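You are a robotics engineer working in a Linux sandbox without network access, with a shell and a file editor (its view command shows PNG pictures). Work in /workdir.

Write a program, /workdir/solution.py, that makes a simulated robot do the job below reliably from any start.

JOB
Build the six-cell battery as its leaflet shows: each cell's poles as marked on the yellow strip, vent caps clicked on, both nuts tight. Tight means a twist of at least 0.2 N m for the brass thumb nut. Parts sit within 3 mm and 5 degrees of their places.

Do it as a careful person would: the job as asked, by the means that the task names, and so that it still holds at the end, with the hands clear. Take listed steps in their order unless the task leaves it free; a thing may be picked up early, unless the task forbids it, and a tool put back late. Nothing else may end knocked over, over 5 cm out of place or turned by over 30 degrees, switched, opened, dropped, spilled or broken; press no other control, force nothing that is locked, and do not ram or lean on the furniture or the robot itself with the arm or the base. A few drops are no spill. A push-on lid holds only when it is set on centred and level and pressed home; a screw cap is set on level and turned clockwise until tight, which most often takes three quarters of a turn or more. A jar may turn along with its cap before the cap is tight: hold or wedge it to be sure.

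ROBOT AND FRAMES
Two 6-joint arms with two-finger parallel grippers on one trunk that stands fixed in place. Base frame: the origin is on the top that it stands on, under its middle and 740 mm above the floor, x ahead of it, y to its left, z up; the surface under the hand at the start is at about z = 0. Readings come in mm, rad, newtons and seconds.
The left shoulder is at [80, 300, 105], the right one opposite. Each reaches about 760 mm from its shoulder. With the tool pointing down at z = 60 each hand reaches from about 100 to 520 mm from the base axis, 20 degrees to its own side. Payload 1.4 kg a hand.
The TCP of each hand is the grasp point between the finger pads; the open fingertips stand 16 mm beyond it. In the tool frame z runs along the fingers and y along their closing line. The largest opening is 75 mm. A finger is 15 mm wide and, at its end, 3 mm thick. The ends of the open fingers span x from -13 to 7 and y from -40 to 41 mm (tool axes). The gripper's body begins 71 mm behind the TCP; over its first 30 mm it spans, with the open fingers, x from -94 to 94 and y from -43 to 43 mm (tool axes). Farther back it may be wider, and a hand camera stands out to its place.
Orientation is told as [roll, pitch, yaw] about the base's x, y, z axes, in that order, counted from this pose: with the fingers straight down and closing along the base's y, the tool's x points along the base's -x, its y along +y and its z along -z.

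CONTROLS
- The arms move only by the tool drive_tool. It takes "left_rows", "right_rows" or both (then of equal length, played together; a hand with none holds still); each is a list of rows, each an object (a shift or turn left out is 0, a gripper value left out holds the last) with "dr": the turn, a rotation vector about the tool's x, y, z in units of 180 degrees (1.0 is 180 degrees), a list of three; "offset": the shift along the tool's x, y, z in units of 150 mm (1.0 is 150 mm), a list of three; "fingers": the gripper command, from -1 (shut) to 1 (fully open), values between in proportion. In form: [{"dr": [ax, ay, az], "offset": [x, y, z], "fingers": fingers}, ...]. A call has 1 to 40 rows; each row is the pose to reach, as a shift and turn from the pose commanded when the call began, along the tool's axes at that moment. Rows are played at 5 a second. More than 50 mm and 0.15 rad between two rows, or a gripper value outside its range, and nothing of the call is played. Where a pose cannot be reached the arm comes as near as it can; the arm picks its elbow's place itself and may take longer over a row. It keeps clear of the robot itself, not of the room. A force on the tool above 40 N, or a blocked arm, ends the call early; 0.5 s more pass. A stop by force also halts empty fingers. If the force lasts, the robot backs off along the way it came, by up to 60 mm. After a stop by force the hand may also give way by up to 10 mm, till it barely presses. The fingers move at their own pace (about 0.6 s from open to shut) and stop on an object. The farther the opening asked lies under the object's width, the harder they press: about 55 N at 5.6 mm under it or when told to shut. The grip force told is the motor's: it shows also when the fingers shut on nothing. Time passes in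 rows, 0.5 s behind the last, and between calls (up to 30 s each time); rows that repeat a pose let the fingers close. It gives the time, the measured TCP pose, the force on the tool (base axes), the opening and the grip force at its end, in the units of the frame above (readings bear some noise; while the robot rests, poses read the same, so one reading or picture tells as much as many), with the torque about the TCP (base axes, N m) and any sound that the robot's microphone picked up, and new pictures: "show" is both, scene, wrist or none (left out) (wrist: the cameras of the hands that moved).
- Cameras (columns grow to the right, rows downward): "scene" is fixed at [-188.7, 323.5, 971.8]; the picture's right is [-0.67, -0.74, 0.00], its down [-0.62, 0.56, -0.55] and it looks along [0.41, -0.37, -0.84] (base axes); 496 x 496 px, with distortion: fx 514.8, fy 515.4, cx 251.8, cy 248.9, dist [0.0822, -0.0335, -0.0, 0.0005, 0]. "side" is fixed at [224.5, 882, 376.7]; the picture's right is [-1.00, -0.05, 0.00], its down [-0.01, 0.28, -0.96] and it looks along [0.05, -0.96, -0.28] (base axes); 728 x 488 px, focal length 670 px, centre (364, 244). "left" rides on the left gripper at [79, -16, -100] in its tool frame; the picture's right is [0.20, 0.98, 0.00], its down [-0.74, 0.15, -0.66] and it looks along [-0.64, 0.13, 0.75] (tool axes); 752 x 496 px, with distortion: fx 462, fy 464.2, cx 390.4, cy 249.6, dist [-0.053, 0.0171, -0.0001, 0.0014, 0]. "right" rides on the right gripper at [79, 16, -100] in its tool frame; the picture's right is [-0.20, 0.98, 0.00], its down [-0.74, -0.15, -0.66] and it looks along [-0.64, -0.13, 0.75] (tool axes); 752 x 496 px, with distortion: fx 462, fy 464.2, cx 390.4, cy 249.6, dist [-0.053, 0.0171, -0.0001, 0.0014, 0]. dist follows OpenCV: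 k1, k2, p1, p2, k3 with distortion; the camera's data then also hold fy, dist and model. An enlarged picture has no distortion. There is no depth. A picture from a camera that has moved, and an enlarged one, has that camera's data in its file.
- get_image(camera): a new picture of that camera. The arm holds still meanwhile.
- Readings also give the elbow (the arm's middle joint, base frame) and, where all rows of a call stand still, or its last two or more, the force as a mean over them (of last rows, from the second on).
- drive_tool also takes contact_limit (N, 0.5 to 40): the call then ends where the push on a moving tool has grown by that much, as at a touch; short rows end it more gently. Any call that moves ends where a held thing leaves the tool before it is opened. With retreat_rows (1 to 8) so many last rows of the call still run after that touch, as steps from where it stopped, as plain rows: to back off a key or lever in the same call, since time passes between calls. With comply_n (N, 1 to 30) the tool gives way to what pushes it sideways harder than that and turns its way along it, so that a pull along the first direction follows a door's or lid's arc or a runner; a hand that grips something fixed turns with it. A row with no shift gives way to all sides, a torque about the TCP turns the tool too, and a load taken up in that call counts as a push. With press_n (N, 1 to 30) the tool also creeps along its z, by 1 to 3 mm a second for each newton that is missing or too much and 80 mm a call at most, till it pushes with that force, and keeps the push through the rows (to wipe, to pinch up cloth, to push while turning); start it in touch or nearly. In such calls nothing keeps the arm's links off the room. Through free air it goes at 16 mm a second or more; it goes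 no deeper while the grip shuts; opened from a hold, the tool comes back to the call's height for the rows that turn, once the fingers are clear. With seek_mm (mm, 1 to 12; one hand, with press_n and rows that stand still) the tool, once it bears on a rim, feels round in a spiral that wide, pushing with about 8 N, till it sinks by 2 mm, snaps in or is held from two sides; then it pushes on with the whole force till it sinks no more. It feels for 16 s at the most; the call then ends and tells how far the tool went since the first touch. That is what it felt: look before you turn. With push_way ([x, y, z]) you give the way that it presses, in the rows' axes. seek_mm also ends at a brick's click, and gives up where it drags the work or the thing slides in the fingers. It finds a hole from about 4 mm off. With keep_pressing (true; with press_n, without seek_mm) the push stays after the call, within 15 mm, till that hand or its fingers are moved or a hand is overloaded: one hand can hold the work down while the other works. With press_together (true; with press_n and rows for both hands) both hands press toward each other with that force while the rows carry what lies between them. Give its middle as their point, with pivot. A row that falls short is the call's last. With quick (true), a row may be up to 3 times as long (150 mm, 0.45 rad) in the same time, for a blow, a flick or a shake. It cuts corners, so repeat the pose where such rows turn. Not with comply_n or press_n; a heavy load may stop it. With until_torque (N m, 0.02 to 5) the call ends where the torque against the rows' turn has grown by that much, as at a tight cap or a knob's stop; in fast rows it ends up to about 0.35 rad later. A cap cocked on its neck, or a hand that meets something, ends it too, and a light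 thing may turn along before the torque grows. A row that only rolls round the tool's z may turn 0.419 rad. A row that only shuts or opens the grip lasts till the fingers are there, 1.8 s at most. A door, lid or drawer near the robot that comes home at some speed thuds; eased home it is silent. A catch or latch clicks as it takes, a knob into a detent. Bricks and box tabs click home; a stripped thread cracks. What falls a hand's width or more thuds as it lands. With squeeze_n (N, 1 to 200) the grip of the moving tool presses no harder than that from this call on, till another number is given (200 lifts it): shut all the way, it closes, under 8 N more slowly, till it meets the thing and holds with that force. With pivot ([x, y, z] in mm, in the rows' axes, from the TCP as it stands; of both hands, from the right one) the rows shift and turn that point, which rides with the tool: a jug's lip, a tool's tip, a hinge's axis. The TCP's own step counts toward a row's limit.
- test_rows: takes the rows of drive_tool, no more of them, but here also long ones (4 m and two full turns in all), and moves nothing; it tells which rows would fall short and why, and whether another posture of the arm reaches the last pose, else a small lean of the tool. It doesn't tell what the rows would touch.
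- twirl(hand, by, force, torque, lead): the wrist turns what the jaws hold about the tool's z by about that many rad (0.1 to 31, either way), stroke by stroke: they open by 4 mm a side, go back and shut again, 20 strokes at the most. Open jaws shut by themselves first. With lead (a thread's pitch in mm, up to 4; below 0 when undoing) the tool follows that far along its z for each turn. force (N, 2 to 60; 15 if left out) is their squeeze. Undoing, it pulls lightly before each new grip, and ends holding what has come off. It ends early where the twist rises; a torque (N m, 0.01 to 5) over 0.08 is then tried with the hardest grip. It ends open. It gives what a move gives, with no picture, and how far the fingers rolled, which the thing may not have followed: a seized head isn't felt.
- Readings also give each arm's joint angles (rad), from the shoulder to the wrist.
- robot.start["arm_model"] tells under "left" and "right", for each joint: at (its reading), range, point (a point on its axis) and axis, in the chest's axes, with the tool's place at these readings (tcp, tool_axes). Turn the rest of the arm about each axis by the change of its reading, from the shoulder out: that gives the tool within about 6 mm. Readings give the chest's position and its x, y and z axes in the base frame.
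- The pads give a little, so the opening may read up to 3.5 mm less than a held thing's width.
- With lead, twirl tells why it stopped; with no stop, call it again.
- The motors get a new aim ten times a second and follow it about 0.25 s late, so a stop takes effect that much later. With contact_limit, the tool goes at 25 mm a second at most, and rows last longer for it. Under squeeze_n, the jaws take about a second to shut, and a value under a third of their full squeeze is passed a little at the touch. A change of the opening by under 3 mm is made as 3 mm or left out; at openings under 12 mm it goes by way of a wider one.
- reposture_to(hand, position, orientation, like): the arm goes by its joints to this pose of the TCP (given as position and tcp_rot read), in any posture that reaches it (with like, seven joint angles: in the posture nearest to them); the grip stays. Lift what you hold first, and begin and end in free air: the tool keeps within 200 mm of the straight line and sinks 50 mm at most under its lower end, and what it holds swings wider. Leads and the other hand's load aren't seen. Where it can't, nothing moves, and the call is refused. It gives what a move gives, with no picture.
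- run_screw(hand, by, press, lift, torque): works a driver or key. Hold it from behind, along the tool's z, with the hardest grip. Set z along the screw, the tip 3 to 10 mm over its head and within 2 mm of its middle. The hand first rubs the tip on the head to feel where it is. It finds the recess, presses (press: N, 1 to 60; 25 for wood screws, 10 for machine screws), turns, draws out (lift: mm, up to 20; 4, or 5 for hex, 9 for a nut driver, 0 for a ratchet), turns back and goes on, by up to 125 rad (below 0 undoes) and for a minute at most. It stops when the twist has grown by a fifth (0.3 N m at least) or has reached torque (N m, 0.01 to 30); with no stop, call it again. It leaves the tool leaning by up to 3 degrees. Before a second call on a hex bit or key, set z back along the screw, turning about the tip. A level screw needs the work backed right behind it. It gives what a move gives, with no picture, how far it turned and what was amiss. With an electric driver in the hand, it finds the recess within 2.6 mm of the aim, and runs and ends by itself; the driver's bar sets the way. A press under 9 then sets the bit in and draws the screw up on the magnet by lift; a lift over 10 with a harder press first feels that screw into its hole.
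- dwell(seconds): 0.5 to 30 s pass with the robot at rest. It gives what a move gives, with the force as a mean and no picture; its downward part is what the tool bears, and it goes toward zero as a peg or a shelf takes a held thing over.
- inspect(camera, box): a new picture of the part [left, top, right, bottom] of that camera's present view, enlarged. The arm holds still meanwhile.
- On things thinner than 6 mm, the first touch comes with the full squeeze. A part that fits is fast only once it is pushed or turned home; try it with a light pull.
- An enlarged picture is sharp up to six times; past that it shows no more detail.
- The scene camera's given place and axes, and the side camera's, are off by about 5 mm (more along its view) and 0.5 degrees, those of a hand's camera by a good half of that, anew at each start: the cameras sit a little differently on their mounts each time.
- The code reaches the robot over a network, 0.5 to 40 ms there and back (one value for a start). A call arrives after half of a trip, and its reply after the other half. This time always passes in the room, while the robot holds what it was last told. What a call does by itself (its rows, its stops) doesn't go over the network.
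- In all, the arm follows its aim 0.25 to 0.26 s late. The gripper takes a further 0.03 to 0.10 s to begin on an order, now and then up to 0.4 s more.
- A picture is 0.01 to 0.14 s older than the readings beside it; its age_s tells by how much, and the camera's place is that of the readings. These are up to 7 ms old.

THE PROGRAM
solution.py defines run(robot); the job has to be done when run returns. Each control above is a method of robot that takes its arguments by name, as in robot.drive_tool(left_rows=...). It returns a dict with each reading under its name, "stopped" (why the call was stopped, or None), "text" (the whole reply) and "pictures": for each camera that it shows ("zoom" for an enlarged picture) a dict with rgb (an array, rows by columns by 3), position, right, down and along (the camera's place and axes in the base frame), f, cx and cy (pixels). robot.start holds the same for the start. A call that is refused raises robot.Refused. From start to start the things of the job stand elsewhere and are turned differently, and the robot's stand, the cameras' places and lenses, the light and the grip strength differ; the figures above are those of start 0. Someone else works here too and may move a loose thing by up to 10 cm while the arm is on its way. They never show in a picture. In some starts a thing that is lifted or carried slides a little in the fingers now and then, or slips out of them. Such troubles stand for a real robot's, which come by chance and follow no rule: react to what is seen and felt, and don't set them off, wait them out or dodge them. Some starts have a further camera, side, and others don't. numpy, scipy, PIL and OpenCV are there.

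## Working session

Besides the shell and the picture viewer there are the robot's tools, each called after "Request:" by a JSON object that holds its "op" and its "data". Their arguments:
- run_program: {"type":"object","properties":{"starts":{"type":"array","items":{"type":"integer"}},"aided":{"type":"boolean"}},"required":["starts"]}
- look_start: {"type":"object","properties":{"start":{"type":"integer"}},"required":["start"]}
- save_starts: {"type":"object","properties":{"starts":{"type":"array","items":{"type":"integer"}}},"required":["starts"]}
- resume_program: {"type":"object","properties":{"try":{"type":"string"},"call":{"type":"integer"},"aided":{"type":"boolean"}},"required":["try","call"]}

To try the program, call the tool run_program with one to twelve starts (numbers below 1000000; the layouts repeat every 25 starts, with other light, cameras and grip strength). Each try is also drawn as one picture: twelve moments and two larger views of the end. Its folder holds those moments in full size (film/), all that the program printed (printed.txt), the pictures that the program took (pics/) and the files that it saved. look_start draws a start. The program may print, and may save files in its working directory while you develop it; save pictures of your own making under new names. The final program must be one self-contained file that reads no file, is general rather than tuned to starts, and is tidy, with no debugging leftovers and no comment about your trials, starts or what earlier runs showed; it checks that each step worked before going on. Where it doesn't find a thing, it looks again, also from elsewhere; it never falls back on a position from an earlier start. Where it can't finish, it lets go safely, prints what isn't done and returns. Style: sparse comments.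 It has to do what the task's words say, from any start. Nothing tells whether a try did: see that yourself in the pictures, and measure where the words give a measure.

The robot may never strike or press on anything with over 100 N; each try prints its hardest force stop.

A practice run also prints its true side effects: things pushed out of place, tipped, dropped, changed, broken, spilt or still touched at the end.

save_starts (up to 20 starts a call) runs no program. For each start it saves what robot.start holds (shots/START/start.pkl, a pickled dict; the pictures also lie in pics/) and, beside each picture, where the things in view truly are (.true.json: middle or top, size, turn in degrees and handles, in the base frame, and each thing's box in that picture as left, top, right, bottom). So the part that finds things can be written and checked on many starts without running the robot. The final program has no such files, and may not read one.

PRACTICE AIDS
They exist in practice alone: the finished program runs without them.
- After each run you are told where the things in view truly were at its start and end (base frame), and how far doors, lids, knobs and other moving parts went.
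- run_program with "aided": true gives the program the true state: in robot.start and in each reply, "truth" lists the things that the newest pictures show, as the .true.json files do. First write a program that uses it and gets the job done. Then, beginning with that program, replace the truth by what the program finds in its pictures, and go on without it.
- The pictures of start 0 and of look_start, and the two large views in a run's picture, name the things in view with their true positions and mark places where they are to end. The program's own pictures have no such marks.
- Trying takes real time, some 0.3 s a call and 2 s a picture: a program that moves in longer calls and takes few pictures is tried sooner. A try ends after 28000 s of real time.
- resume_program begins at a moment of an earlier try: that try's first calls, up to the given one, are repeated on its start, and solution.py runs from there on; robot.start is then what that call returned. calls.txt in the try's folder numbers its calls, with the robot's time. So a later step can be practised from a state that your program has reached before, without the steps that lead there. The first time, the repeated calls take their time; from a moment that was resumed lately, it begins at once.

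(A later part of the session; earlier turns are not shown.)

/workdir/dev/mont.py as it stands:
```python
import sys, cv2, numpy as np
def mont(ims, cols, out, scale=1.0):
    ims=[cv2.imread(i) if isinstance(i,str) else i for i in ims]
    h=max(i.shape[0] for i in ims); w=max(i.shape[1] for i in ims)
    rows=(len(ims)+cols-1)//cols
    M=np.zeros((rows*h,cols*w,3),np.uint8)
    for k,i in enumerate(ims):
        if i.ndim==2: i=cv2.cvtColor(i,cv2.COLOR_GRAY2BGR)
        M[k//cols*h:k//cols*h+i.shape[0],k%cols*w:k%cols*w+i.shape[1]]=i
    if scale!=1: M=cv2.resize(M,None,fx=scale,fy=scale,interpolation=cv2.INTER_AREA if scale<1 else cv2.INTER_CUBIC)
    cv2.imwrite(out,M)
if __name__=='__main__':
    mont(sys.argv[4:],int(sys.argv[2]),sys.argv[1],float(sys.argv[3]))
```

```bash
cd /workdir; cat src/20_shapes.py; cat dev/ex1.py; cat dev/e5.py
```

```text
# ---------------------------------------------------------------- the parts' shapes (mm)

WOOD, BLUE, STRIP, RED, BLACK, CREAM, STEEL, ORANGE, COPPER, YELLOW, BRASS, CLEAR, DARK, MARK = range(14)

PITCH, FLOOR, RIM, STUD, STUD_TOP = 42.0, 7.6, 45.5, 143.0, 143.0
LID, COLLAR, NOZZLE, POST_TOP, POST = 90.0, 93.0, 96.3, 105.0, 17.5
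LINK_TOP, PLATE = 23.0, 5.0


class Shape:
    """A part's solids, and sample points on the edges that show in a picture."""

    def __init__(self, step):
        self.step, self.boxes, self.rods, self.edges = step, [], [], []

    def _add(self, P, along, n1, n2, radius, inner, outer, hint):
        rows = [np.broadcast_to(np.asarray(v, float), P.shape) for v in (along, n1, n2, hint)]
        self.edges.append(np.c_[P, *rows, np.tile([radius, inner, outer], (len(P), 1))])

    def _dots(self, a, b):
        a, b = np.asarray(a, float), np.asarray(b, float)
        n = max(1, round(norm(b - a) / self.step))
        return a + ((np.arange(n) + 0.5) / n)[:, None] * (b - a), unit(b - a)

    def corner(self, a, b, n1, n2, stuff, radius=0.0):
        self._add(*self._dots(a, b), n1, n2, radius, stuff, -1, np.add(n1, n2))

    def border(self, a, b, face, inner, outer, outward):
        self._add(*self._dots(a, b), face, face, 0, inner, outer, outward)

    def patch(self, lo, hi, face, inner, outer):
        """A painted rectangle."""
        lo, hi = np.minimum(lo, hi), np.maximum(lo, hi)
        i, j = np.nonzero(hi > lo)[0]
        for u, v in ((i, j), (j, i)):
            along, out = np.eye(3)[u] * (hi - lo), np.eye(3)[v]
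            self.border(lo, lo + along, face, inner, outer, -out)
            self.border(hi, hi - along, face, inner, outer, out)

    def solid(self, lo, hi, stuff):
        self.boxes.append(np.r_[np.minimum(lo, hi), np.maximum(lo, hi), stuff])

    def box(self, lo, hi, stuff, radius=0.0, without=(), solid=True):
        """without: outward normals of the faces that lie against something and have no edges."""
        ends = np.array([np.minimum(lo, hi) + radius, np.maximum(lo, hi) - radius])
        if solid:
            self.solid(ends[0] - 0.5 * radius, ends[1] + 0.5 * radius, stuff)
        for k in range(3):
            i, j = (k + 1) % 3, (k + 2) % 3
            for si, sj in ((0, 0), (0, 1), (1, 0), (1, 1)):
                n1, n2 = np.eye(3)[i] * (2 * si - 1), np.eye(3)[j] * (2 * sj - 1)
                if not any(n1 @ w > 0.5 or n2 @ w > 0.5 for w in without):
                    e = ends.copy()
                    e[:, i], e[:, j] = ends[si, i], ends[sj, j]
                    self.corner(e[0], e[1], n1, n2, stuff, radius)

    def _round(self, r, face):
        n = int(np.clip(2 * np.pi * r / self.step * 1.5, 8, 36))
        u = np.roll(np.abs(face), 1)
        t = np.arange(n)[:, None] * 2 * np.pi / n
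        out = np.cos(t) * u + np.sin(t) * np.cross(face, u)
        return out, np.cross(face, out)

    def disc(self, centre, r, face, inner, outer, hole=False):
        out, along = self._round(r, face)
        self._add(centre + r * out, along, face, face, 0, inner, outer, -out if hole else out)

    def rim(self, centre, r, face, stuff, radius=0.0):
        out, along = self._round(r, face)
        self._add(centre + (r - radius) * out - radius * face, along, face, out, radius, stuff, -1, face + out)

    def rod(self, x, y, z0, z1, r, stuff, sides=True):
        self.rods.append([x, y, z0, z1, r, stuff])
        for s in (-1, 1) if sides else ():
            self._add(*self._dots((x, y, z0), (x, y, z1)), 0, 0, s * r, stuff, -1, 0)

    def done(self, key):
        self.key = np.array(key, float)
        self.boxes = np.array(self.boxes, np.float32).reshape(-1, 7)
        self.rods = np.array(self.rods, np.float32).reshape(-1, 6)
        self.edges = np.vstack(self.edges)
        r = self.rods
        self.hull = np.vstack([self.boxes[:, :6], np.c_[r[:, :2] - r[:, 4:5], r[:, 2], r[:, :2] + r[:, 4:5], r[:, 3]]])
        self.lo, self.hi = self.hull[:, :3].min(0), self.hull[:, 3:].max(0)
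        self.middle, self.size = (self.lo + self.hi) / 2, norm(self.hi - self.lo) / 2
        return self

    def cast(self, eye, rays, shrink=0.25):
        """How far along each ray the part is first hit, and the stuff there."""
        eye, d = eye.astype(np.float32), rays.astype(np.float32) + np.float32(1e-9)
        b, r = self.boxes, self.rods
        near, far = np.float32(0), np.float32(np.inf)
        for k in range(3):
            t0, t1 = (b[:, k] + shrink - eye[k]) / d[:, k, None], (b[:, k + 3] - shrink - eye[k]) / d[:, k, None]
            near, far = np.maximum(near, np.minimum(t0, t1)), np.minimum(far, np.maximum(t0, t1))
        hits = np.where(near < far, near, np.inf)
        e = eye[:2] - r[:, :2]
        a = (d[:, :2] ** 2).sum(1)[:, None]
        mid = -(d[:, :2] @ e.T) / a
        off = d[:, :1] * e[:, 1] - d[:, 1:2] * e[:, 0]
        half = np.sqrt(np.maximum(a * (r[:, 4] - shrink) ** 2 - off ** 2, 0)) / a
        t0, t1 = (r[:, 2] + shrink - eye[2]) / d[:, 2:], (r[:, 3] - shrink - eye[2]) / d[:, 2:]
        near, far = np.maximum(mid - half, np.minimum(t0, t1)), np.minimum(mid + half, np.maximum(t0, t1))
        hits = np.c_[hits, np.where((near < far) & (near > 0), near, np.inf)]
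        return hits.min(1), np.r_[b[:, 6], r[:, 5]].astype(int)[hits.argmin(1)]

    def outline(self, eye):
        """Edge points that face the eye: place, direction, way out, stuff inside and outside (-1: behind)."""
        E = self.edges
        P, along, n1, n2, hint, radius = E[:, :3], E[:, 3:6], E[:, 6:9], E[:, 9:12], E[:, 12:15], E[:, 15]
        view = unit(P - eye)
        out = unit(np.cross(along, view))
        side = ~hint.any(1)
        out *= np.where(side, np.sign(radius), np.where((out * hint).sum(1) < 0, -1, 1))[:, None]
        f1, f2 = (n1 * view).sum(1) < 0, (n2 * view).sum(1) < 0
        inner, outer = E[:, 16].astype(int), E[:, 17].astype(int)
        crease = f1 & f2 & (outer < 0)
        keep = (f1 | f2 | side) & ~(crease & (radius > 0.6)) & (norm(np.cross(along, view)) > 0.15)
        keep &= (outer < 0) | ((n1 * view).sum(1) < -0.2)
        P = P + np.abs(radius)[:, None] * np.where(crease[:, None], unit(hint), out)
        return P[keep], along[keep], out[keep], inner[keep], np.where(crease, inner, outer)[keep]


def cell_shape():
    s = Shape(3.0)
    s.box((-16, -26, 0), (16, 26, 78), CREAM, 1.5, [Z])
    s.box((-16, -10, 78), (16, 10, LID), CREAM, 0.5, [Y, -Y, -Z])
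    s.rod(0, 0, LID, NOZZLE - 2, 4.5, CREAM, False)
    s.rod(0, 0, LID, NOZZLE, 3.0, CREAM, False)
    s.disc((0, 0, NOZZLE), 2.5, Z, DARK, CREAM)
    for k, stuff in ((-1, RED), (1, BLACK)):
        s.box((-16, 10 * k, 78), (16, 26 * k, LID), stuff, 0.5, [-k * Y, -Z])
        s.border((-16, 10 * k, LID), (16, 10 * k, LID), Z, stuff, CREAM, -k * Y)
        s.border((-16, 26 * k, 78.2), (16, 26 * k, 78.2), k * Y, stuff, CREAM, -Z)
        for j in (-1, 1):
            s.border((16 * j, 10 * k, 78), (16 * j, 10 * k, LID), j * X, stuff, CREAM, -k * Y)
            s.border((16 * j, 10 * k, 78.2), (16 * j, 26 * k, 78.2), j * X, stuff, CREAM, -Z)
        s.rod(0, POST * k, LID, COLLAR, 6, stuff, False)
        s.rod(0, POST * k, COLLAR, 100.5, 3.5, STEEL)
        s.rod(0, POST * k, 100.5, POST_TOP, 2.2, STEEL, False)
        s.rim((0, POST * k, POST_TOP), 2, Z, STEEL)
    return s.done((0, -18, 88))


def carrier_shape():
    s = Shape(5.0)
    half, wide = 126.4, 31.4
    s.box((-156, -40, 1.5), (156, 40, FLOOR), BLUE, 0.5, [-Z])
    s.box((-half, -wide, FLOOR), (half, wide, RIM), BLUE, 0, [-Z], False)
    s.patch((-half, -wide, 12.1), (half, -wide, 38.5), -Y, STRIP, BLUE)
    s.solid((-half, -wide - 0.1, 12.1), (half, -wide + 1, 38.5), STRIP)
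    for k in (-1, 1):
        s.solid((-half, wide * k, FLOOR), (half, 26.6 * k, 42.5), BLUE)
        s.solid((-half, wide * k, FLOOR), (half, 30 * k, RIM - 0.5), BLUE)
        s.rod(STUD * k, 0, 12, STUD_TOP - 1.5, 2.9, STEEL)
        s.rim((STUD * k, 0, STUD_TOP), 2, Z, STEEL)
    for i in range(7):
        x = (i - 3) * PITCH
        s.solid((max(x - 4.4, -half), -27, FLOOR), (min(x + 4.4, half), 27, 42.5), BLUE)
    for i in range(6):
        x = (i - 2.5) * PITCH
        s.disc((x, -wide, 25.3), 10.4, -Y, MARK, STRIP)
        for k in (-1, 1):
            s.corner((x + 16.6 * k, -23, 41.5), (x + 16.6 * k, 23, 41.5), -k * X, Z, BLUE)
            s.corner((x - 13, 26.6 * k, 41.5), (x + 13, 26.6 * k, 41.5), -k * Y, Z, BLUE)
    return s.done((0, 0, 25))


def link_shape():
    s = Shape(1.5)
    s.box((-29, -7, 0), (29, 7, 3.7), COPPER)
    s.box((-11.9, -6.9, 2.5), (11.9, 6.9, LINK_TOP), ORANGE, 1.5, [-Z])
    for k in (-1, 1):
        s.disc((PITCH / 2 * k, 0, 3.7), 4.3, Z, COPPER, -2, hole=True)
    return s.done((0, 0, 12))


def cap_shape():
    s = Shape(1.2)
    s.rod(0, 0, 5, 14.5, 8, YELLOW)
    s.rod(0, 0, 0, 15.7, 7.5, YELLOW, False)
    s.rim((0, 0, 16.1), 8, Z, YELLOW, 1.6)
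    s.rim((0, 0, 0), 7.6, -Z, YELLOW)
    s.disc((0, 0, 16.1), 0.9, Z, DARK, YELLOW)
    return s.done((0, 0, 9))


def nut_shape():
    s = Shape(1.5)
    s.rod(0, 0, 5.5, 15.5, 12.8, BRASS)
    s.rod(0, 0, 0, 5.5, 7, BRASS, False)
    s.rim((0, 0, 16), 12.5, Z, BRASS)
    s.rim((0, 0, 5), 12.5, -Z, BRASS)
    s.disc((0, 0, 16), 3.1, Z, DARK, BRASS)
    return s.done((0, 0, 11))


def cover_shape():
    s = Shape(3.0)
    s.box((-49.8, -7.5, 24), (49.8, 7.5, 40), BLACK, 2.0)
    for k in (-1, 1):
        s.box((36.2 * k, -7.4, PLATE - 1), (49.8 * k, 7.4, 25), BLACK, 1.0, [Z, -Z])
        s.disc((STUD * k, 0, PLATE), 4.2, Z, CLEAR, -2, hole=True)
    s.step = 7.0
    s.box((-156, -28, 0), (156, 28, PLATE), CLEAR, 0, [], False)
    s.done((0, 0, 27))
    s.hull = np.vstack([s.hull, (-156, -28, 0, 156, 28, PLATE)])
    return s


SHAPES = dict(carrier=carrier_shape(), cell=cell_shape(), cap=cap_shape(), link=link_shape(),
              cover=cover_shape(), nut=nut_shape())
import pickle, time
np.set_printoptions(precision=2,suppress=True,linewidth=170)
LOG=[]
class XArm:
    def __init__(s,robot,h,start=None):
        st=start or robot.start
        s.r=robot; s.h=h; s.k=Chain(st['arm_model'][h],st['chest position']); s.last=robot.start; s.c=s.q(); s.f=1
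    def q(s): return s.k.joints(s.last[s.h+'_joint angles'])
    def log(s,r,tag=''):
        s.last=r; d={k:v for k,v in r.items() if k not in('pictures','scene','left','right','side','zoom','text')}; d.update(tag=tag,c=s.c.copy(),q=s.q(),hand=s.h); LOG.append(d)
    def rows(s,Q,f=None,tag='',**kw):
        if f is not None: s.f=f
        I=inv(s.k.tool(s.c)); rows=[]
        for q in Q:
            D=nudge_of(I@s.k.tool(q)); rows.append(dict(dr=(D[3:]/np.pi).tolist(),offset=(D[:3]/150).tolist(),fingers=s.f))
        r=s.r.drive_tool(**{s.h+'_rows':rows},**kw); s.c=np.array(Q[-1]); s.log(r,tag); return r
    def go(s,q,hold=2,**kw):
        n=2
        while 1:
            Q=s.c+(q-s.c)*np.linspace(0,1,n)[:,None]; T=s.k.tool(Q); D=np.array([nudge_of(inv(a)@b) for a,b in zip(T,T[1:])])
            if norm(D[:,:3]).max()<45 and norm(D[:,3:]).max()<.145: break
            n+=1
        Q=list(Q[1:])+[q]*hold
        for i in range(0,len(Q),40): r=s.rows(Q[i:i+40],**kw)
        return r
    def to(s,T,**kw):
        q,m=s.k.solve(T)
        if m<0: print('unreach',T[:3,3],m); return
        return s.go(q,**kw)
    def pic(s,tag,cam=None,box=None):
        cam=cam or s.h
        r=s.r.get_image(camera=cam) if box is None else s.r.inspect(camera=cam,box=box)
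        p=list(r['pictures'].values())[0]; d=dict(p); d.update(tag=tag,cam=cam,read={k:v for k,v in s.last.items() if k.startswith(('left_','right_','time'))},c=s.c.copy(),q=s.q(),hand=s.h)
        pickle.dump(d,open(tag+'.pkl','wb')); return p
def TP(p,tilt=0,az=0,roll=0,side=0):
    return pose(p,spin(2,az*DEG)@spin(1,-tilt*DEG)@spin(0,side*DEG)@spin(2,roll*DEG)@DOWN)
def proj(p,P):
    C=np.c_[p['right'],p['down'],p['along']]; Q=(np.atleast_2d(P)-p['position'])@C; x=Q[:,:2]/Q[:,2:]
    d=p.get('dist',np.zeros(5)); r2=(x**2).sum(1)[:,None]; x=x*(1+d[0]*r2+d[1]*r2**2)
    return x*[p['f'],p.get('fy',p['f'])]+[p['cx'],p['cy']], Q[:,2]
def zoom(A,tag,cam,p,P,size):
    u,z=proj(p,P); r=size/2*p['f']/z[0]; h,w=p['rgb'].shape[:2]; a=w/h
    r=min(r,h/2-1); x=np.clip(u[0,0],r*a,w-r*a); y=np.clip(u[0,1],r,h-r)
    return A.pic(tag,cam,[int(x-r*a),int(y-r),int(x+r*a),int(y+r)])
def run(robot):
    S=robot.start['pictures']; tr=robot.start['truth']; pickle.dump(tr,open('truth.pkl','wb'))
    A={h:XArm(robot,h) for h in('left','right')}
    def tiles(tag,p):
        h,w=p['rgb'].shape[:2]; G=np.mgrid[-40:680:20,-760:520:20].reshape(2,-1).T; u,z=proj(p,np.c_[G,0*G[:,0]]); ok=(u>0).all(1)&(u<[w,h]).all(1); u=u[ok]
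        size=min(w,w*p['f']/np.median(z[ok])*.85); lo=u.min(0); hi=u.max(0); n=np.ceil((hi-lo-size)/(size*.85)).astype(int)+1; k=0
        for x in np.linspace(lo[0],hi[0]-size,n[0]):
            for y in np.linspace(lo[1],hi[1]-size,n[1]):
                if (((u>[x,y])&(u<[x+size,y+size])).all(1)).sum()>15: A['left'].pic(f'{tag}{k:02d}','scene',[int(max(x,0)),int(max(y,0)),int(x+size),int(y+size)]); k+=1
    for h,a in A.items():
        T=a.k.tool(a.c); T[2,3]+=25; q,m=a.k.solve(T); q=np.clip(q,a.k.low+.03,a.k.high-.03); a.go(q,hold=0)
        q=a.c.copy(); q[1:]=[-.1,1.45,1.3,0,q[5]]; a.go(q,hold=0); a.go(np.array([0,-.9,2.1,1.3,0,0]),f=0)
        a.pic('fin_'+h); A['left'].last=a.last; 
    p=A['left'].pic('sceneA','scene'); A['left'].pic('sideA','side'); tiles('tA',p)
    a=A['left']; a.go(np.array([1.3,-.3,1.5,1.3,0,0])); a=A['right']; a.go(np.array([.5,-.3,1.5,1.3,0,0])); A['left'].last=a.last
    p=A['left'].pic('sceneB','scene'); A['left'].pic('sideB','side'); tiles('tB',p)
```

Request:
{"op": "run_program", "data": {"starts": [0,1,2,3,4,5,6,7,8,9,10,11], "aided": true}}

```text
start 0: the program ran to its end; ended at 15 s after 38 calls; force stops 0; side effects: none; picture: runs/008_start0/film.png
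truly, at the start (base frame, mm): blue cell carrier middle [319.0, -90.0, 72.0], turned 93.0 degrees; wet cell middle [367.0, 122.0, 53.0], turned -175.0 degrees; wet cell middle [129.0, 196.0, 53.0], turned 57.0 degrees; wet cell middle [242.0, 135.0, 53.0], turned -40.0 degrees; wet cell middle [269.0, 217.0, 53.0], turned 35.0 degrees; wet cell middle [416.0, 308.0, 53.0], turned -20.0 degrees; wet cell middle [482.0, 232.0, 53.0], turned 43.0 degrees; cell link middle [535.0, -393.0, 12.0], turned -148.0 degrees; cell link middle [227.0, -106.0, 12.0], turned -152.0 degrees; cell link middle [445.0, -243.0, 12.0], turned -75.0 degrees; cell link middle [163.0, -200.0, 12.0], turned -176.0 degrees; cell link middle [272.0, -395.0, 12.0], turned 106.0 degrees; clear cover middle [484.0, -23.0, 20.0], turned -89.0 degrees; vent cap middle [103.0, -143.0, 8.0], turned -5.0 degrees; vent cap middle [246.0, -461.0, 8.0], turned 118.0 degrees; vent cap middle [565.0, -313.0, 8.0], turned 145.0 degrees
truly, at the end (base frame, mm): blue cell carrier middle [319.0, -90.0, 72.0], turned 93.0 degrees; wet cell middle [367.0, 122.0, 53.0], turned -175.0 degrees; wet cell middle [129.0, 196.0, 53.0], turned 57.0 degrees; wet cell middle [242.0, 135.0, 53.0], turned -40.0 degrees; wet cell middle [269.0, 217.0, 53.0], turned 35.0 degrees; wet cell middle [416.0, 308.0, 53.0], turned -20.0 degrees; wet cell middle [482.0, 232.0, 53.0], turned 43.0 degrees; cell link middle [535.0, -393.0, 12.0], turned -148.0 degrees; cell link middle [227.0, -106.0, 12.0], turned -152.0 degrees; cell link middle [445.0, -243.0, 12.0], turned -75.0 degrees; cell link middle [163.0, -200.0, 12.0], turned -176.0 degrees; cell link middle [272.0, -395.0, 12.0], turned 106.0 degrees; clear cover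 middle [484.0, -23.0, 20.0], turned -89.0 degrees; vent cap middle [103.0, -143.0, 8.0], turned -5.0 degrees; vent cap middle [246.0, -461.0, 8.0], turned 118.0 degrees; vent cap middle [565.0, -313.0, 8.0], turned 145.0 degrees

start 1: the program ran to its end; ended at 15 s after 32 calls; force stops 0; side effects: none; picture: runs/008_start1/film.png
truly, at the start (base frame, mm): blue cell carrier middle [345.0, -173.0, 72.0], turned -90.0 degrees; wet cell middle [222.0, -9.0, 53.0], turned -160.0 degrees; wet cell middle [150.0, -108.0, 53.0], turned -32.0 degrees; wet cell middle [329.0, 51.0, 53.0], turned 160.0 degrees; wet cell middle [366.0, 236.0, 53.0], turned -53.0 degrees; wet cell middle [537.0, 120.0, 53.0], turned 100.0 degrees; wet cell middle [454.0, 46.0, 53.0], turned -135.0 degrees; cell link middle [242.0, -274.0, 12.0], turned -96.0 degrees; cell link middle [224.0, -369.0, 12.0], turned -140.0 degrees; cell link middle [194.0, -489.0, 12.0], turned 94.0 degrees; cell link middle [118.0, -536.0, 12.0], turned 76.0 degrees; cell link middle [286.0, -442.0, 12.0], turned -57.0 degrees; clear cover middle [465.0, -186.0, 20.0], turned -104.0 degrees; vent cap middle [192.0, -546.0, 8.0], turned -26.0 degrees; vent cap middle [393.0, -521.0, 8.0], turned -9.0 degrees; vent cap middle [501.0, -519.0, 8.0], turned 84.0 degrees
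truly, at the end (base frame, mm): blue cell carrier middle [345.0, -173.0, 72.0], turned -90.0 degrees; wet cell middle [222.0, -9.0, 53.0], turned -160.0 degrees; wet cell middle [150.0, -108.0, 53.0], turned -32.0 degrees; wet cell middle [329.0, 51.0, 53.0], turned 160.0 degrees; wet cell middle [366.0, 236.0, 53.0], turned -53.0 degrees; wet cell middle [537.0, 120.0, 53.0], turned 100.0 degrees; wet cell middle [454.0, 46.0, 53.0], turned -135.0 degrees; cell link middle [242.0, -274.0, 12.0], turned -96.0 degrees; cell link middle [224.0, -369.0, 12.0], turned -140.0 degrees; cell link middle [194.0, -489.0, 12.0], turned 94.0 degrees; cell link middle [118.0, -536.0, 12.0], turned 76.0 degrees; clear cover middle [465.0, -186.0, 20.0], turned -104.0 degrees; vent cap middle [501.0, -519.0, 8.0], turned 84.0 degrees; vent cap middle [530.0, -592.0, 8.0], turned -131.0 degrees; vent cap middle [136.0, -375.0, 8.0], turned 90.0 degrees; vent cap middle [307.0, -373.0, 8.0], turned 124.0 degrees

start 2: the program ran to its end; ended at 14 s after 32 calls; force stops 0; side effects: none; picture: runs/008_start2/film.png
truly, at the start (base frame, mm): blue cell carrier middle [360.0, -240.0, 72.0], turned -83.0 degrees; wet cell middle [203.0, -324.0, 53.0], turned -33.0 degrees; wet cell middle [135.0, -112.0, 53.0], turned 86.0 degrees; wet cell middle [244.0, -77.0, 53.0], turned -51.0 degrees; wet cell middle [230.0, -197.0, 53.0], turned -165.0 degrees; wet cell middle [335.0, -4.0, 53.0], turned -137.0 degrees; wet cell middle [466.0, 6.0, 53.0], turned -15.0 degrees; cell link middle [478.0, -563.0, 12.0], turned -143.0 degrees; cell link middle [388.0, -549.0, 12.0], turned 124.0 degrees; cell link middle [292.0, -461.0, 12.0], turned 16.0 degrees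; cell link middle [318.0, -585.0, 12.0], turned -162.0 degrees; cell link middle [497.0, -448.0, 12.0], turned 60.0 degrees; clear cover middle [478.0, -210.0, 20.0], turned -95.0 degrees; vent cap middle [620.0, -596.0, 8.0], turned 145.0 degrees; vent cap middle [447.0, -448.0, 8.0], turned 53.0 degrees; vent cap middle [184.0, -600.0, 8.0], turned -162.0 degrees
truly, at the end (base frame, mm): blue cell carrier middle [360.0, -240.0, 72.0], turned -83.0 degrees; wet cell middle [203.0, -324.0, 53.0], turned -33.0 degrees; wet cell middle [135.0, -112.0, 53.0], turned 86.0 degrees; wet cell middle [244.0, -77.0, 53.0], turned -51.0 degrees; wet cell middle [230.0, -197.0, 53.0], turned -165.0 degrees; wet cell middle [335.0, -4.0, 53.0], turned -137.0 degrees; wet cell middle [466.0, 6.0, 53.0], turned -15.0 degrees; cell link middle [478.0, -563.0, 12.0], turned -143.0 degrees; cell link middle [388.0, -549.0, 12.0], turned 124.0 degrees; cell link middle [292.0, -461.0, 12.0], turned 16.0 degrees; cell link middle [318.0, -585.0, 12.0], turned -162.0 degrees; cell link middle [497.0, -448.0, 12.0], turned 60.0 degrees; clear cover middle [478.0, -210.0, 20.0], turned -95.0 degrees; vent cap middle [620.0, -596.0, 8.0], turned 145.0 degrees; vent cap middle [447.0, -448.0, 8.0], turned 53.0 degrees; vent cap middle [184.0, -600.0, 8.0], turned -162.0 degrees

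start 3: the program ran to its end; ended at 14 s after 38 calls; force stops 0; side effects: none; picture: runs/008_start3/film.png
truly, at the start (base frame, mm): blue cell carrier middle [351.0, -31.0, 72.0], turned -93.0 degrees; wet cell middle [473.0, 162.0, 53.0], turned -20.0 degrees; wet cell middle [370.0, 355.0, 53.0], turned 0.0 degrees; wet cell middle [202.0, -64.0, 53.0], turned -148.0 degrees; wet cell middle [309.0, 253.0, 53.0], turned 28.0 degrees; wet cell middle [117.0, -15.0, 53.0], turned 97.0 degrees; wet cell middle [409.0, 248.0, 53.0], turned 153.0 degrees; cell link middle [333.0, -382.0, 12.0], turned 73.0 degrees; cell link middle [575.0, -367.0, 12.0], turned -150.0 degrees; cell link middle [187.0, -293.0, 12.0], turned 161.0 degrees; cell link middle [470.0, -384.0, 12.0], turned 111.0 degrees; cell link middle [179.0, -150.0, 12.0], turned -151.0 degrees; clear cover middle [459.0, -132.0, 20.0], turned -92.0 degrees; vent cap middle [408.0, -331.0, 8.0], turned 29.0 degrees; vent cap middle [305.0, -219.0, 8.0], turned -167.0 degrees; vent cap middle [265.0, -203.0, 8.0], turned -74.0 degrees
truly, at the end (base frame, mm): blue cell carrier middle [351.0, -31.0, 72.0], turned -93.0 degrees; wet cell middle [473.0, 162.0, 53.0], turned -20.0 degrees; wet cell middle [370.0, 355.0, 53.0], turned 0.0 degrees; wet cell middle [202.0, -64.0, 53.0], turned -148.0 degrees; wet cell middle [309.0, 253.0, 53.0], turned 28.0 degrees; wet cell middle [117.0, -15.0, 53.0], turned 97.0 degrees; wet cell middle [409.0, 248.0, 53.0], turned 153.0 degrees; cell link middle [333.0, -382.0, 12.0], turned 73.0 degrees; cell link middle [575.0, -367.0, 12.0], turned -150.0 degrees; cell link middle [187.0, -293.0, 12.0], turned 161.0 degrees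; cell link middle [470.0, -384.0, 12.0], turned 111.0 degrees; cell link middle [179.0, -150.0, 12.0], turned -151.0 degrees; clear cover middle [459.0, -132.0, 20.0], turned -92.0 degrees; vent cap middle [408.0, -331.0, 8.0], turned 29.0 degrees; vent cap middle [305.0, -219.0, 8.0], turned -167.0 degrees; vent cap middle [265.0, -203.0, 8.0], turned -74.0 degrees

start 4: the program ran to its end; ended at 13 s after 32 calls; force stops 0; side effects: none; picture: runs/008_start4/film.png
truly, at the start (base frame, mm): blue cell carrier middle [354.0, -104.0, 72.0], turned -88.0 degrees; wet cell middle [324.0, 335.0, 53.0], turned 72.0 degrees; wet cell middle [407.0, 152.0, 53.0], turned 16.0 degrees; wet cell middle [498.0, 184.0, 53.0], turned -38.0 degrees; wet cell middle [198.0, -3.0, 53.0], turned 17.0 degrees; wet cell middle [561.0, 268.0, 53.0], turned -20.0 degrees; wet cell middle [459.0, 268.0, 53.0], turned -78.0 degrees; cell link middle [448.0, -281.0, 12.0], turned -41.0 degrees; cell link middle [188.0, -490.0, 12.0], turned -7.0 degrees; cell link middle [576.0, -453.0, 12.0], turned -4.0 degrees; cell link middle [121.0, -41.0, 12.0], turned -160.0 degrees; cell link middle [140.0, -184.0, 12.0], turned -57.0 degrees; clear cover middle [467.0, -62.0, 20.0], turned -88.0 degrees; vent cap middle [528.0, -411.0, 8.0], turned 92.0 degrees; vent cap middle [231.0, -305.0, 8.0], turned 39.0 degrees; vent cap middle [484.0, -389.0, 8.0], turned -143.0 degrees
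truly, at the end (base frame, mm): blue cell carrier middle [354.0, -104.0, 72.0], turned -88.0 degrees; wet cell middle [324.0, 335.0, 53.0], turned 72.0 degrees; wet cell middle [407.0, 152.0, 53.0], turned 16.0 degrees; wet cell middle [498.0, 184.0, 53.0], turned -38.0 degrees; wet cell middle [198.0, -3.0, 53.0], turned 17.0 degrees; wet cell middle [561.0, 268.0, 53.0], turned -20.0 degrees; wet cell middle [459.0, 268.0, 53.0], turned -78.0 degrees; cell link middle [448.0, -281.0, 12.0], turned -41.0 degrees; cell link middle [188.0, -490.0, 12.0], turned -7.0 degrees; cell link middle [576.0, -453.0, 12.0], turned -4.0 degrees; cell link middle [121.0, -41.0, 12.0], turned -160.0 degrees; cell link middle [140.0, -184.0, 12.0], turned -57.0 degrees; clear cover middle [467.0, -62.0, 20.0], turned -88.0 degrees; vent cap middle [528.0, -411.0, 8.0], turned 92.0 degrees; vent cap middle [231.0, -305.0, 8.0], turned 39.0 degrees; vent cap middle [484.0, -389.0, 8.0], turned -143.0 degrees

start 5: the program ran to its end; ended at 14 s after 26 calls; force stops 0; side effects: none; picture: runs/008_start5/film.png
truly, at the start (base frame, mm): blue cell carrier middle [370.0, -11.0, 72.0], turned 91.0 degrees; wet cell middle [104.0, 106.0, 53.0], turned 92.0 degrees; wet cell middle [481.0, 281.0, 53.0], turned 121.0 degrees; wet cell middle [265.0, -57.0, 53.0], turned -162.0 degrees; wet cell middle [394.0, 224.0, 53.0], turned 31.0 degrees; wet cell middle [256.0, 244.0, 53.0], turned 60.0 degrees; wet cell middle [388.0, 367.0, 53.0], turned 56.0 degrees; cell link middle [509.0, -233.0, 12.0], turned 16.0 degrees; cell link middle [601.0, -319.0, 12.0], turned 68.0 degrees; cell link middle [306.0, -332.0, 12.0], turned -168.0 degrees; cell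 link middle [190.0, -155.0, 12.0], turned -71.0 degrees; clear cover middle [470.0, -34.0, 20.0], turned -92.0 degrees; vent cap middle [271.0, -133.0, 8.0], turned 171.0 degrees; vent cap middle [144.0, -76.0, 8.0], turned -115.0 degrees; vent cap middle [601.0, -226.0, 8.0], turned 37.0 degrees; vent cap middle [498.0, -313.0, 8.0], turned 174.0 degrees
truly, at the end (base frame, mm): blue cell carrier middle [370.0, -11.0, 72.0], turned 91.0 degrees; wet cell middle [104.0, 106.0, 53.0], turned 92.0 degrees; wet cell middle [481.0, 281.0, 53.0], turned 121.0 degrees; wet cell middle [265.0, -57.0, 53.0], turned -162.0 degrees; wet cell middle [394.0, 224.0, 53.0], turned 31.0 degrees; wet cell middle [256.0, 244.0, 53.0], turned 60.0 degrees; wet cell middle [388.0, 367.0, 53.0], turned 56.0 degrees; cell link middle [509.0, -233.0, 12.0], turned 16.0 degrees; cell link middle [601.0, -319.0, 12.0], turned 68.0 degrees; cell link middle [306.0, -332.0, 12.0], turned -168.0 degrees; cell link middle [190.0, -155.0, 12.0], turned -71.0 degrees; cell link middle [281.0, 140.0, 12.0], turned 112.0 degrees; clear cover middle [470.0, -34.0, 20.0], turned -92.0 degrees; vent cap middle [271.0, -133.0, 8.0], turned 171.0 degrees; vent cap middle [144.0, -76.0, 8.0], turned -115.0 degrees; vent cap middle [601.0, -226.0, 8.0], turned 37.0 degrees

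start 6: the program ran to its end; ended at 15 s after 26 calls; force stops 0; side effects: none; picture: runs/008_start6/film.png
truly, at the start (base frame, mm): blue cell carrier middle [358.0, -267.0, 72.0], turned -91.0 degrees; wet cell middle [236.0, -298.0, 53.0], turned 89.0 degrees; wet cell middle [585.0, 8.0, 53.0], turned -37.0 degrees; wet cell middle [433.0, 124.0, 53.0], turned 7.0 degrees; wet cell middle [179.0, -67.0, 53.0], turned 26.0 degrees; wet cell middle [285.0, -62.0, 53.0], turned 81.0 degrees; wet cell middle [156.0, 31.0, 53.0], turned 86.0 degrees; cell link middle [144.0, -391.0, 12.0], turned -151.0 degrees; cell link middle [474.0, -534.0, 12.0], turned 168.0 degrees; cell link middle [407.0, -531.0, 12.0], turned -107.0 degrees; cell link middle [274.0, -598.0, 12.0], turned 70.0 degrees; cell link middle [218.0, -445.0, 12.0], turned -48.0 degrees; clear cover middle [464.0, -300.0, 20.0], turned -89.0 degrees; vent cap middle [217.0, -251.0, 8.0], turned 18.0 degrees; vent cap middle [183.0, -565.0, 8.0], turned 122.0 degrees; vent cap middle [387.0, -690.0, 8.0], turned 170.0 degrees
truly, at the end (base frame, mm): blue cell carrier middle [358.0, -267.0, 72.0], turned -91.0 degrees; wet cell middle [236.0, -298.0, 53.0], turned 89.0 degrees; wet cell middle [585.0, 8.0, 53.0], turned -37.0 degrees; wet cell middle [433.0, 124.0, 53.0], turned 7.0 degrees; wet cell middle [179.0, -67.0, 53.0], turned 26.0 degrees; wet cell middle [285.0, -62.0, 53.0], turned 81.0 degrees; wet cell middle [156.0, 31.0, 53.0], turned 86.0 degrees; cell link middle [144.0, -391.0, 12.0], turned -151.0 degrees; cell link middle [474.0, -534.0, 12.0], turned 168.0 degrees; cell link middle [407.0, -531.0, 12.0], turned -107.0 degrees; cell link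 middle [274.0, -598.0, 12.0], turned 70.0 degrees; cell link middle [218.0, -445.0, 12.0], turned -48.0 degrees; clear cover middle [464.0, -300.0, 20.0], turned -89.0 degrees; vent cap middle [217.0, -251.0, 8.0], turned 18.0 degrees; vent cap middle [183.0, -565.0, 8.0], turned 122.0 degrees; vent cap middle [387.0, -690.0, 8.0], turned 170.0 degrees

start 7: the program ran to its end; ended at 14 s after 46 calls; force stops 0; side effects: none; picture: runs/008_start7/film.png
truly, at the start (base frame, mm): blue cell carrier middle [321.0, 27.0, 72.0], turned -87.0 degrees; wet cell middle [206.0, 60.0, 53.0], turned -87.0 degrees; wet cell middle [485.0, 324.0, 53.0], turned 160.0 degrees; wet cell middle [400.0, 241.0, 53.0], turned -4.0 degrees; wet cell middle [218.0, 250.0, 53.0], turned 168.0 degrees; wet cell middle [214.0, 461.0, 53.0], turned 89.0 degrees; wet cell middle [514.0, 420.0, 53.0], turned 62.0 degrees; cell link middle [281.0, -242.0, 12.0], turned -80.0 degrees; cell link middle [97.0, -104.0, 12.0], turned 33.0 degrees; cell link middle [402.0, -179.0, 12.0], turned 117.0 degrees; cell link middle [475.0, -209.0, 12.0], turned 147.0 degrees; cell link middle [267.0, -343.0, 12.0], turned 171.0 degrees; clear cover middle [477.0, 112.0, 20.0], turned -86.0 degrees; vent cap middle [589.0, -277.0, 8.0], turned -7.0 degrees; vent cap middle [340.0, -190.0, 8.0], turned -123.0 degrees; vent cap middle [219.0, -207.0, 8.0], turned 123.0 degrees
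truly, at the end (base frame, mm): blue cell carrier middle [321.0, 27.0, 72.0], turned -87.0 degrees; wet cell middle [206.0, 60.0, 53.0], turned -87.0 degrees; wet cell middle [485.0, 324.0, 53.0], turned 160.0 degrees; wet cell middle [400.0, 241.0, 53.0], turned -4.0 degrees; wet cell middle [218.0, 250.0, 53.0], turned 168.0 degrees; wet cell middle [214.0, 461.0, 53.0], turned 89.0 degrees; wet cell middle [514.0, 420.0, 53.0], turned 62.0 degrees; cell link middle [281.0, -242.0, 12.0], turned -80.0 degrees; cell link middle [97.0, -104.0, 12.0], turned 33.0 degrees; cell link middle [402.0, -179.0, 12.0], turned 117.0 degrees; cell link middle [475.0, -209.0, 12.0], turned 147.0 degrees; cell link middle [267.0, -343.0, 12.0], turned 171.0 degrees; clear cover middle [477.0, 112.0, 20.0], turned -86.0 degrees; vent cap middle [589.0, -277.0, 8.0], turned -7.0 degrees; vent cap middle [340.0, -190.0, 8.0], turned -123.0 degrees; vent cap middle [219.0, -207.0, 8.0], turned 123.0 degrees

start 8: the program ran to its end; ended at 13 s after 32 calls; force stops 0; side effects: none; picture: runs/008_start8/film.png
truly, at the start (base frame, mm): blue cell carrier middle [346.0, 17.0, 72.0], turned 97.0 degrees; wet cell middle [30.0, 133.0, 53.0], turned -73.0 degrees; wet cell middle [491.0, 327.0, 53.0], turned -153.0 degrees; wet cell middle [214.0, 417.0, 53.0], turned -162.0 degrees; wet cell middle [232.0, 84.0, 53.0], turned -86.0 degrees; wet cell middle [308.0, 383.0, 53.0], turned 29.0 degrees; wet cell middle [231.0, 223.0, 53.0], turned -64.0 degrees; cell link middle [308.0, -311.0, 12.0], turned 115.0 degrees; cell link middle [464.0, -313.0, 12.0], turned -137.0 degrees; cell link middle [258.0, -41.0, 12.0], turned -74.0 degrees; cell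 link middle [159.0, -63.0, 12.0], turned -125.0 degrees; cell link middle [354.0, -260.0, 12.0], turned 92.0 degrees; clear cover middle [475.0, 31.0, 20.0], turned -87.0 degrees; vent cap middle [207.0, -80.0, 8.0], turned -174.0 degrees; vent cap middle [463.0, -383.0, 8.0], turned -93.0 degrees; vent cap middle [371.0, -203.0, 8.0], turned -81.0 degrees
truly, at the end (base frame, mm): blue cell carrier middle [346.0, 17.0, 72.0], turned 97.0 degrees; wet cell middle [30.0, 133.0, 53.0], turned -73.0 degrees; wet cell middle [491.0, 327.0, 53.0], turned -153.0 degrees; wet cell middle [214.0, 417.0, 53.0], turned -162.0 degrees; wet cell middle [232.0, 84.0, 53.0], turned -86.0 degrees; wet cell middle [308.0, 383.0, 53.0], turned 29.0 degrees; wet cell middle [231.0, 223.0, 53.0], turned -64.0 degrees; cell link middle [308.0, -311.0, 12.0], turned 115.0 degrees; cell link middle [464.0, -313.0, 12.0], turned -137.0 degrees; cell link middle [258.0, -41.0, 12.0], turned -74.0 degrees; cell link middle [159.0, -63.0, 12.0], turned -125.0 degrees; clear cover middle [475.0, 31.0, 20.0], turned -87.0 degrees; vent cap middle [207.0, -80.0, 8.0], turned -174.0 degrees; vent cap middle [371.0, -203.0, 8.0], turned -81.0 degrees; vent cap middle [315.0, -218.0, 8.0], turned 102.0 degrees; vent cap middle [258.0, -265.0, 8.0], turned -130.0 degrees

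start 9: the program ran to its end; ended at 14 s after 26 calls; force stops 0; side effects: none; picture: runs/008_start9/film.png
truly, at the start (base frame, mm): blue cell carrier middle [360.0, -271.0, 72.0], turned 84.0 degrees; wet cell middle [322.0, 119.0, 53.0], turned 32.0 degrees; wet cell middle [139.0, -164.0, 53.0], turned -56.0 degrees; wet cell middle [269.0, 5.0, 53.0], turned -105.0 degrees; wet cell middle [186.0, 116.0, 53.0], turned 157.0 degrees; wet cell middle [513.0, 8.0, 53.0], turned -127.0 degrees; wet cell middle [419.0, -56.0, 53.0], turned 91.0 degrees; cell link middle [230.0, -537.0, 12.0], turned -69.0 degrees; cell link middle [295.0, -487.0, 12.0], turned -21.0 degrees; cell link middle [448.0, -686.0, 12.0], turned -100.0 degrees; cell link middle [356.0, -537.0, 12.0], turned -180.0 degrees; cell link middle [458.0, -494.0, 12.0], turned 129.0 degrees; clear cover middle [471.0, -280.0, 20.0], turned -90.0 degrees; vent cap middle [214.0, -431.0, 8.0], turned -39.0 degrees; vent cap middle [273.0, -535.0, 8.0], turned -103.0 degrees; vent cap middle [378.0, -665.0, 8.0], turned 22.0 degrees
truly, at the end (base frame, mm): blue cell carrier middle [360.0, -271.0, 72.0], turned 84.0 degrees; wet cell middle [322.0, 119.0, 53.0], turned 32.0 degrees; wet cell middle [139.0, -164.0, 53.0], turned -56.0 degrees; wet cell middle [269.0, 5.0, 53.0], turned -105.0 degrees; wet cell middle [186.0, 116.0, 53.0], turned 157.0 degrees; wet cell middle [513.0, 8.0, 53.0], turned -127.0 degrees; wet cell middle [419.0, -56.0, 53.0], turned 91.0 degrees; cell link middle [230.0, -537.0, 12.0], turned -69.0 degrees; cell link middle [295.0, -487.0, 12.0], turned -21.0 degrees; cell link middle [448.0, -686.0, 12.0], turned -100.0 degrees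; cell link middle [356.0, -537.0, 12.0], turned -180.0 degrees; cell link middle [458.0, -494.0, 12.0], turned 129.0 degrees; clear cover middle [471.0, -280.0, 20.0], turned -90.0 degrees; vent cap middle [214.0, -431.0, 8.0], turned -39.0 degrees; vent cap middle [273.0, -535.0, 8.0], turned -103.0 degrees; vent cap middle [378.0, -665.0, 8.0], turned 22.0 degrees

start 10: the program ran to its end; ended at 14 s after 32 calls; force stops 0; side effects: none; picture: runs/008_start10/film.png
truly, at the start (base frame, mm): blue cell carrier middle [345.0, -23.0, 72.0], turned -90.0 degrees; wet cell middle [41.0, 137.0, 53.0], turned -130.0 degrees; wet cell middle [160.0, -16.0, 53.0], turned -58.0 degrees; wet cell middle [239.0, 5.0, 53.0], turned -126.0 degrees; wet cell middle [544.0, 210.0, 53.0], turned -135.0 degrees; wet cell middle [300.0, 334.0, 53.0], turned 84.0 degrees; wet cell middle [399.0, 397.0, 53.0], turned -142.0 degrees; cell link middle [400.0, -389.0, 12.0], turned 54.0 degrees; cell link middle [245.0, -302.0, 12.0], turned -168.0 degrees; cell link middle [339.0, -221.0, 12.0], turned 143.0 degrees; cell link middle [586.0, -357.0, 12.0], turned -59.0 degrees; cell link middle [403.0, -298.0, 12.0], turned -178.0 degrees; clear cover middle [434.0, -28.0, 20.0], turned -90.0 degrees; vent cap middle [394.0, -226.0, 8.0], turned 100.0 degrees; vent cap middle [172.0, -413.0, 8.0], turned -127.0 degrees; vent cap middle [349.0, -362.0, 8.0], turned 148.0 degrees
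truly, at the end (base frame, mm): blue cell carrier middle [345.0, -23.0, 72.0], turned -90.0 degrees; wet cell middle [41.0, 137.0, 53.0], turned -130.0 degrees; wet cell middle [160.0, -16.0, 53.0], turned -58.0 degrees; wet cell middle [239.0, 5.0, 53.0], turned -126.0 degrees; wet cell middle [544.0, 210.0, 53.0], turned -135.0 degrees; wet cell middle [300.0, 334.0, 53.0], turned 84.0 degrees; wet cell middle [399.0, 397.0, 53.0], turned -142.0 degrees; cell link middle [400.0, -389.0, 12.0], turned 54.0 degrees; cell link middle [245.0, -302.0, 12.0], turned -168.0 degrees; cell link middle [339.0, -221.0, 12.0], turned 143.0 degrees; cell link middle [586.0, -357.0, 12.0], turned -59.0 degrees; cell link middle [403.0, -298.0, 12.0], turned -178.0 degrees; clear cover middle [434.0, -28.0, 20.0], turned -90.0 degrees; vent cap middle [394.0, -226.0, 8.0], turned 100.0 degrees; vent cap middle [172.0, -413.0, 8.0], turned -127.0 degrees; vent cap middle [349.0, -362.0, 8.0], turned 148.0 degrees

start 11: the program ran to its end; ended at 14 s after 32 calls; force stops 0; side effects: none; picture: runs/008_start11/film.png
truly, at the start (base frame, mm): blue cell carrier middle [369.0, -54.0, 72.0], turned -89.0 degrees; wet cell middle [116.0, 48.0, 53.0], turned 92.0 degrees; wet cell middle [309.0, 194.0, 53.0], turned 177.0 degrees; wet cell middle [243.0, -102.0, 53.0], turned 149.0 degrees; wet cell middle [91.0, 135.0, 53.0], turned -110.0 degrees; wet cell middle [242.0, 87.0, 53.0], turned -45.0 degrees; wet cell middle [572.0, 264.0, 53.0], turned -167.0 degrees; cell link middle [413.0, -380.0, 12.0], turned 112.0 degrees; cell link middle [457.0, -374.0, 12.0], turned 95.0 degrees; cell link middle [247.0, -33.0, 12.0], turned 9.0 degrees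; cell link middle [178.0, -232.0, 12.0], turned -16.0 degrees; cell link middle [171.0, -107.0, 12.0], turned -96.0 degrees; clear cover middle [488.0, -93.0, 20.0], turned 92.0 degrees; vent cap middle [419.0, -450.0, 8.0], turned -47.0 degrees; vent cap middle [459.0, -293.0, 8.0], turned 109.0 degrees; vent cap middle [553.0, -438.0, 8.0], turned 95.0 degrees
truly, at the end (base frame, mm): blue cell carrier middle [369.0, -54.0, 72.0], turned -89.0 degrees; wet cell middle [116.0, 48.0, 53.0], turned 92.0 degrees; wet cell middle [309.0, 194.0, 53.0], turned 177.0 degrees; wet cell middle [243.0, -102.0, 53.0], turned 149.0 degrees; wet cell middle [91.0, 135.0, 53.0], turned -110.0 degrees; wet cell middle [242.0, 87.0, 53.0], turned -45.0 degrees; wet cell middle [572.0, 264.0, 53.0], turned -167.0 degrees; cell link middle [413.0, -380.0, 12.0], turned 112.0 degrees; cell link middle [457.0, -374.0, 12.0], turned 95.0 degrees; cell link middle [247.0, -33.0, 12.0], turned 9.0 degrees; cell link middle [178.0, -232.0, 12.0], turned -16.0 degrees; cell link middle [171.0, -107.0, 12.0], turned -96.0 degrees; clear cover middle [488.0, -93.0, 20.0], turned 92.0 degrees; vent cap middle [419.0, -450.0, 8.0], turned -47.0 degrees; vent cap middle [459.0, -293.0, 8.0], turned 109.0 degrees; vent cap middle [553.0, -438.0, 8.0], turned 95.0 degrees
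```

```bash
cd /workdir; cat dev/pk.py; ls runs/008_start0 | head -50 | tr '\n' ' '; python3 dev/pk.py dev/m1.png 4 0.75 $(for s in 0 1 2 3 4 5 6 7 8 9 10 11; do echo runs/008_start$s/sceneA.pkl; done)
```

```text
import sys,pickle,glob,cv2
sys.path.insert(0,'/workdir/dev')
from mont import mont
ims=[]
for f in sys.argv[4:]:
    im=pickle.load(open(f,'rb'))['rgb'][:,:,::-1].copy(); cv2.putText(im,f.split('/')[-1][:-4],(5,20),0,.7,(255,255,255),2); ims.append(im)
mont(ims,int(sys.argv[2]),sys.argv[1],float(sys.argv[3]))
calls.txt film film.png fin_left.pkl fin_right.pkl pics printed.txt sceneA.pkl sceneB.pkl sideA.pkl sideB.pkl solution.py tA00.pkl tA01.pkl tA02.pkl tA03.pkl tA04.pkl tA05.pkl tA06.pkl tA07.pkl tA08.pkl tA09.pkl tA10.pkl tA11.pkl tB00.pkl tB01.pkl tB02.pkl tB03.pkl tB04.pkl tB05.pkl tB06.pkl tB07.pkl tB08.pkl tB09.pkl tB10.pkl tB11.pkl truth.pkl 
```

View /workdir/dev/m1.png

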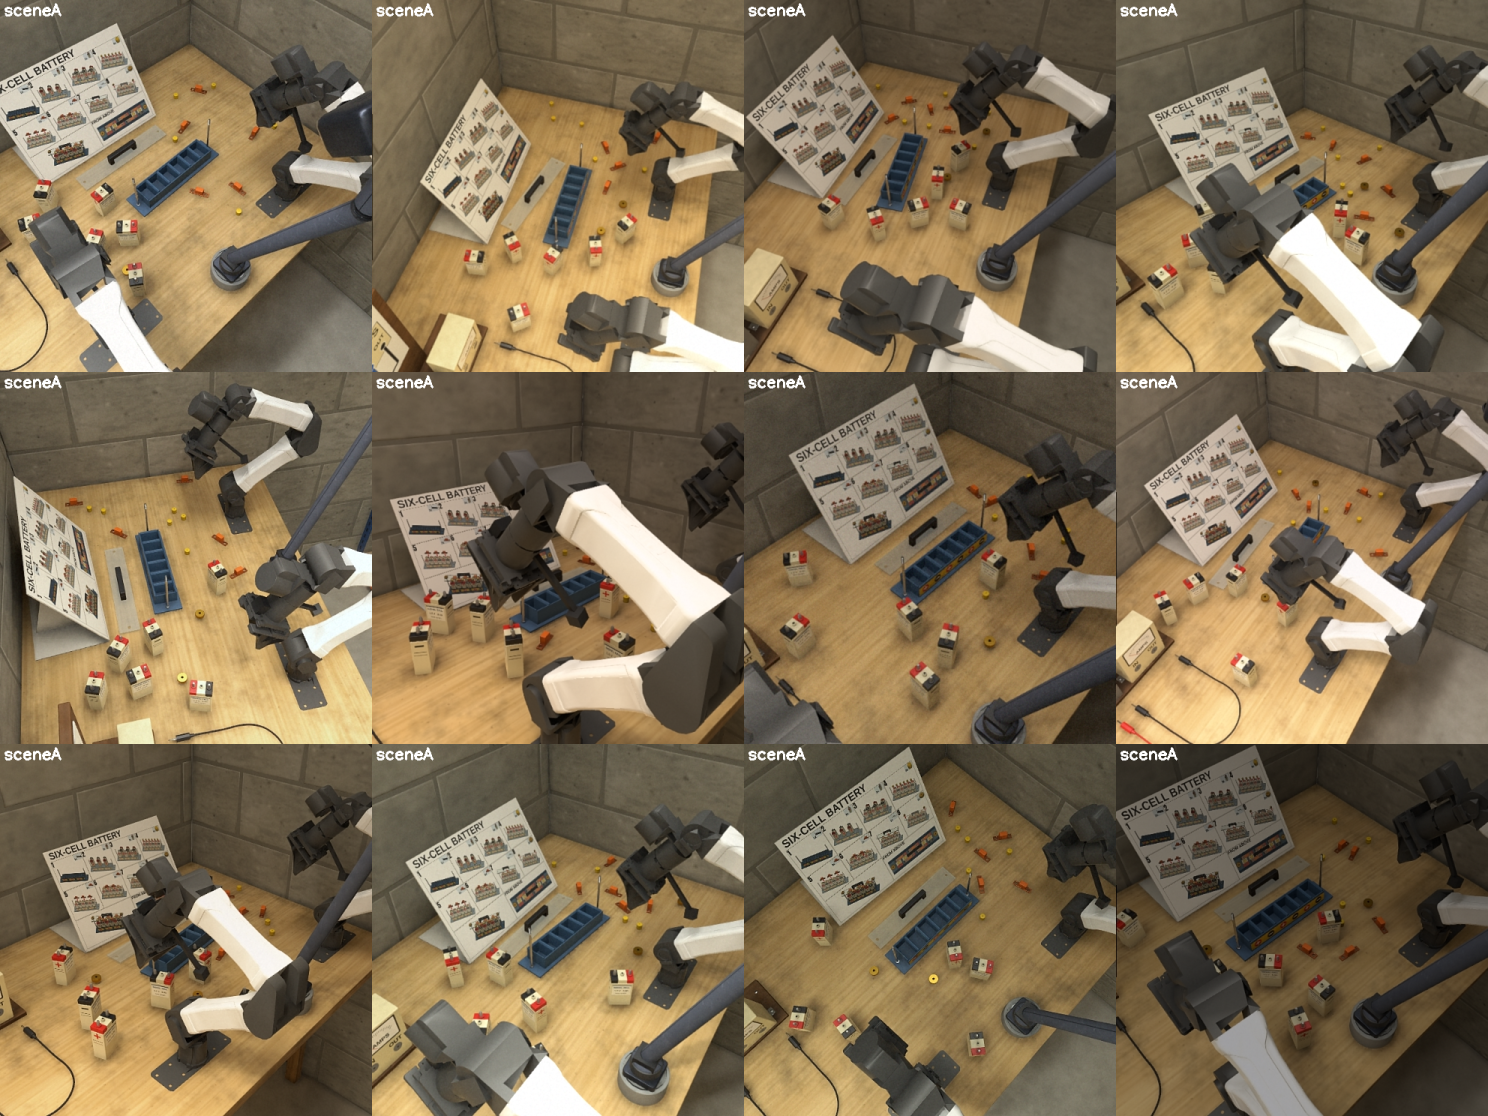

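```bash
cd /workdir; python3 dev/pk.py dev/m1.png 4 0.75 $(for s in 0 1 2 3 4 5 6 7 8 9 10 11; do echo runs/008_start$s/sceneB.pkl; done); python3 dev/pk.py dev/m2.png 3 0.66 runs/007_start0/left0[0-8].pkl
```

```text
(no output)
```

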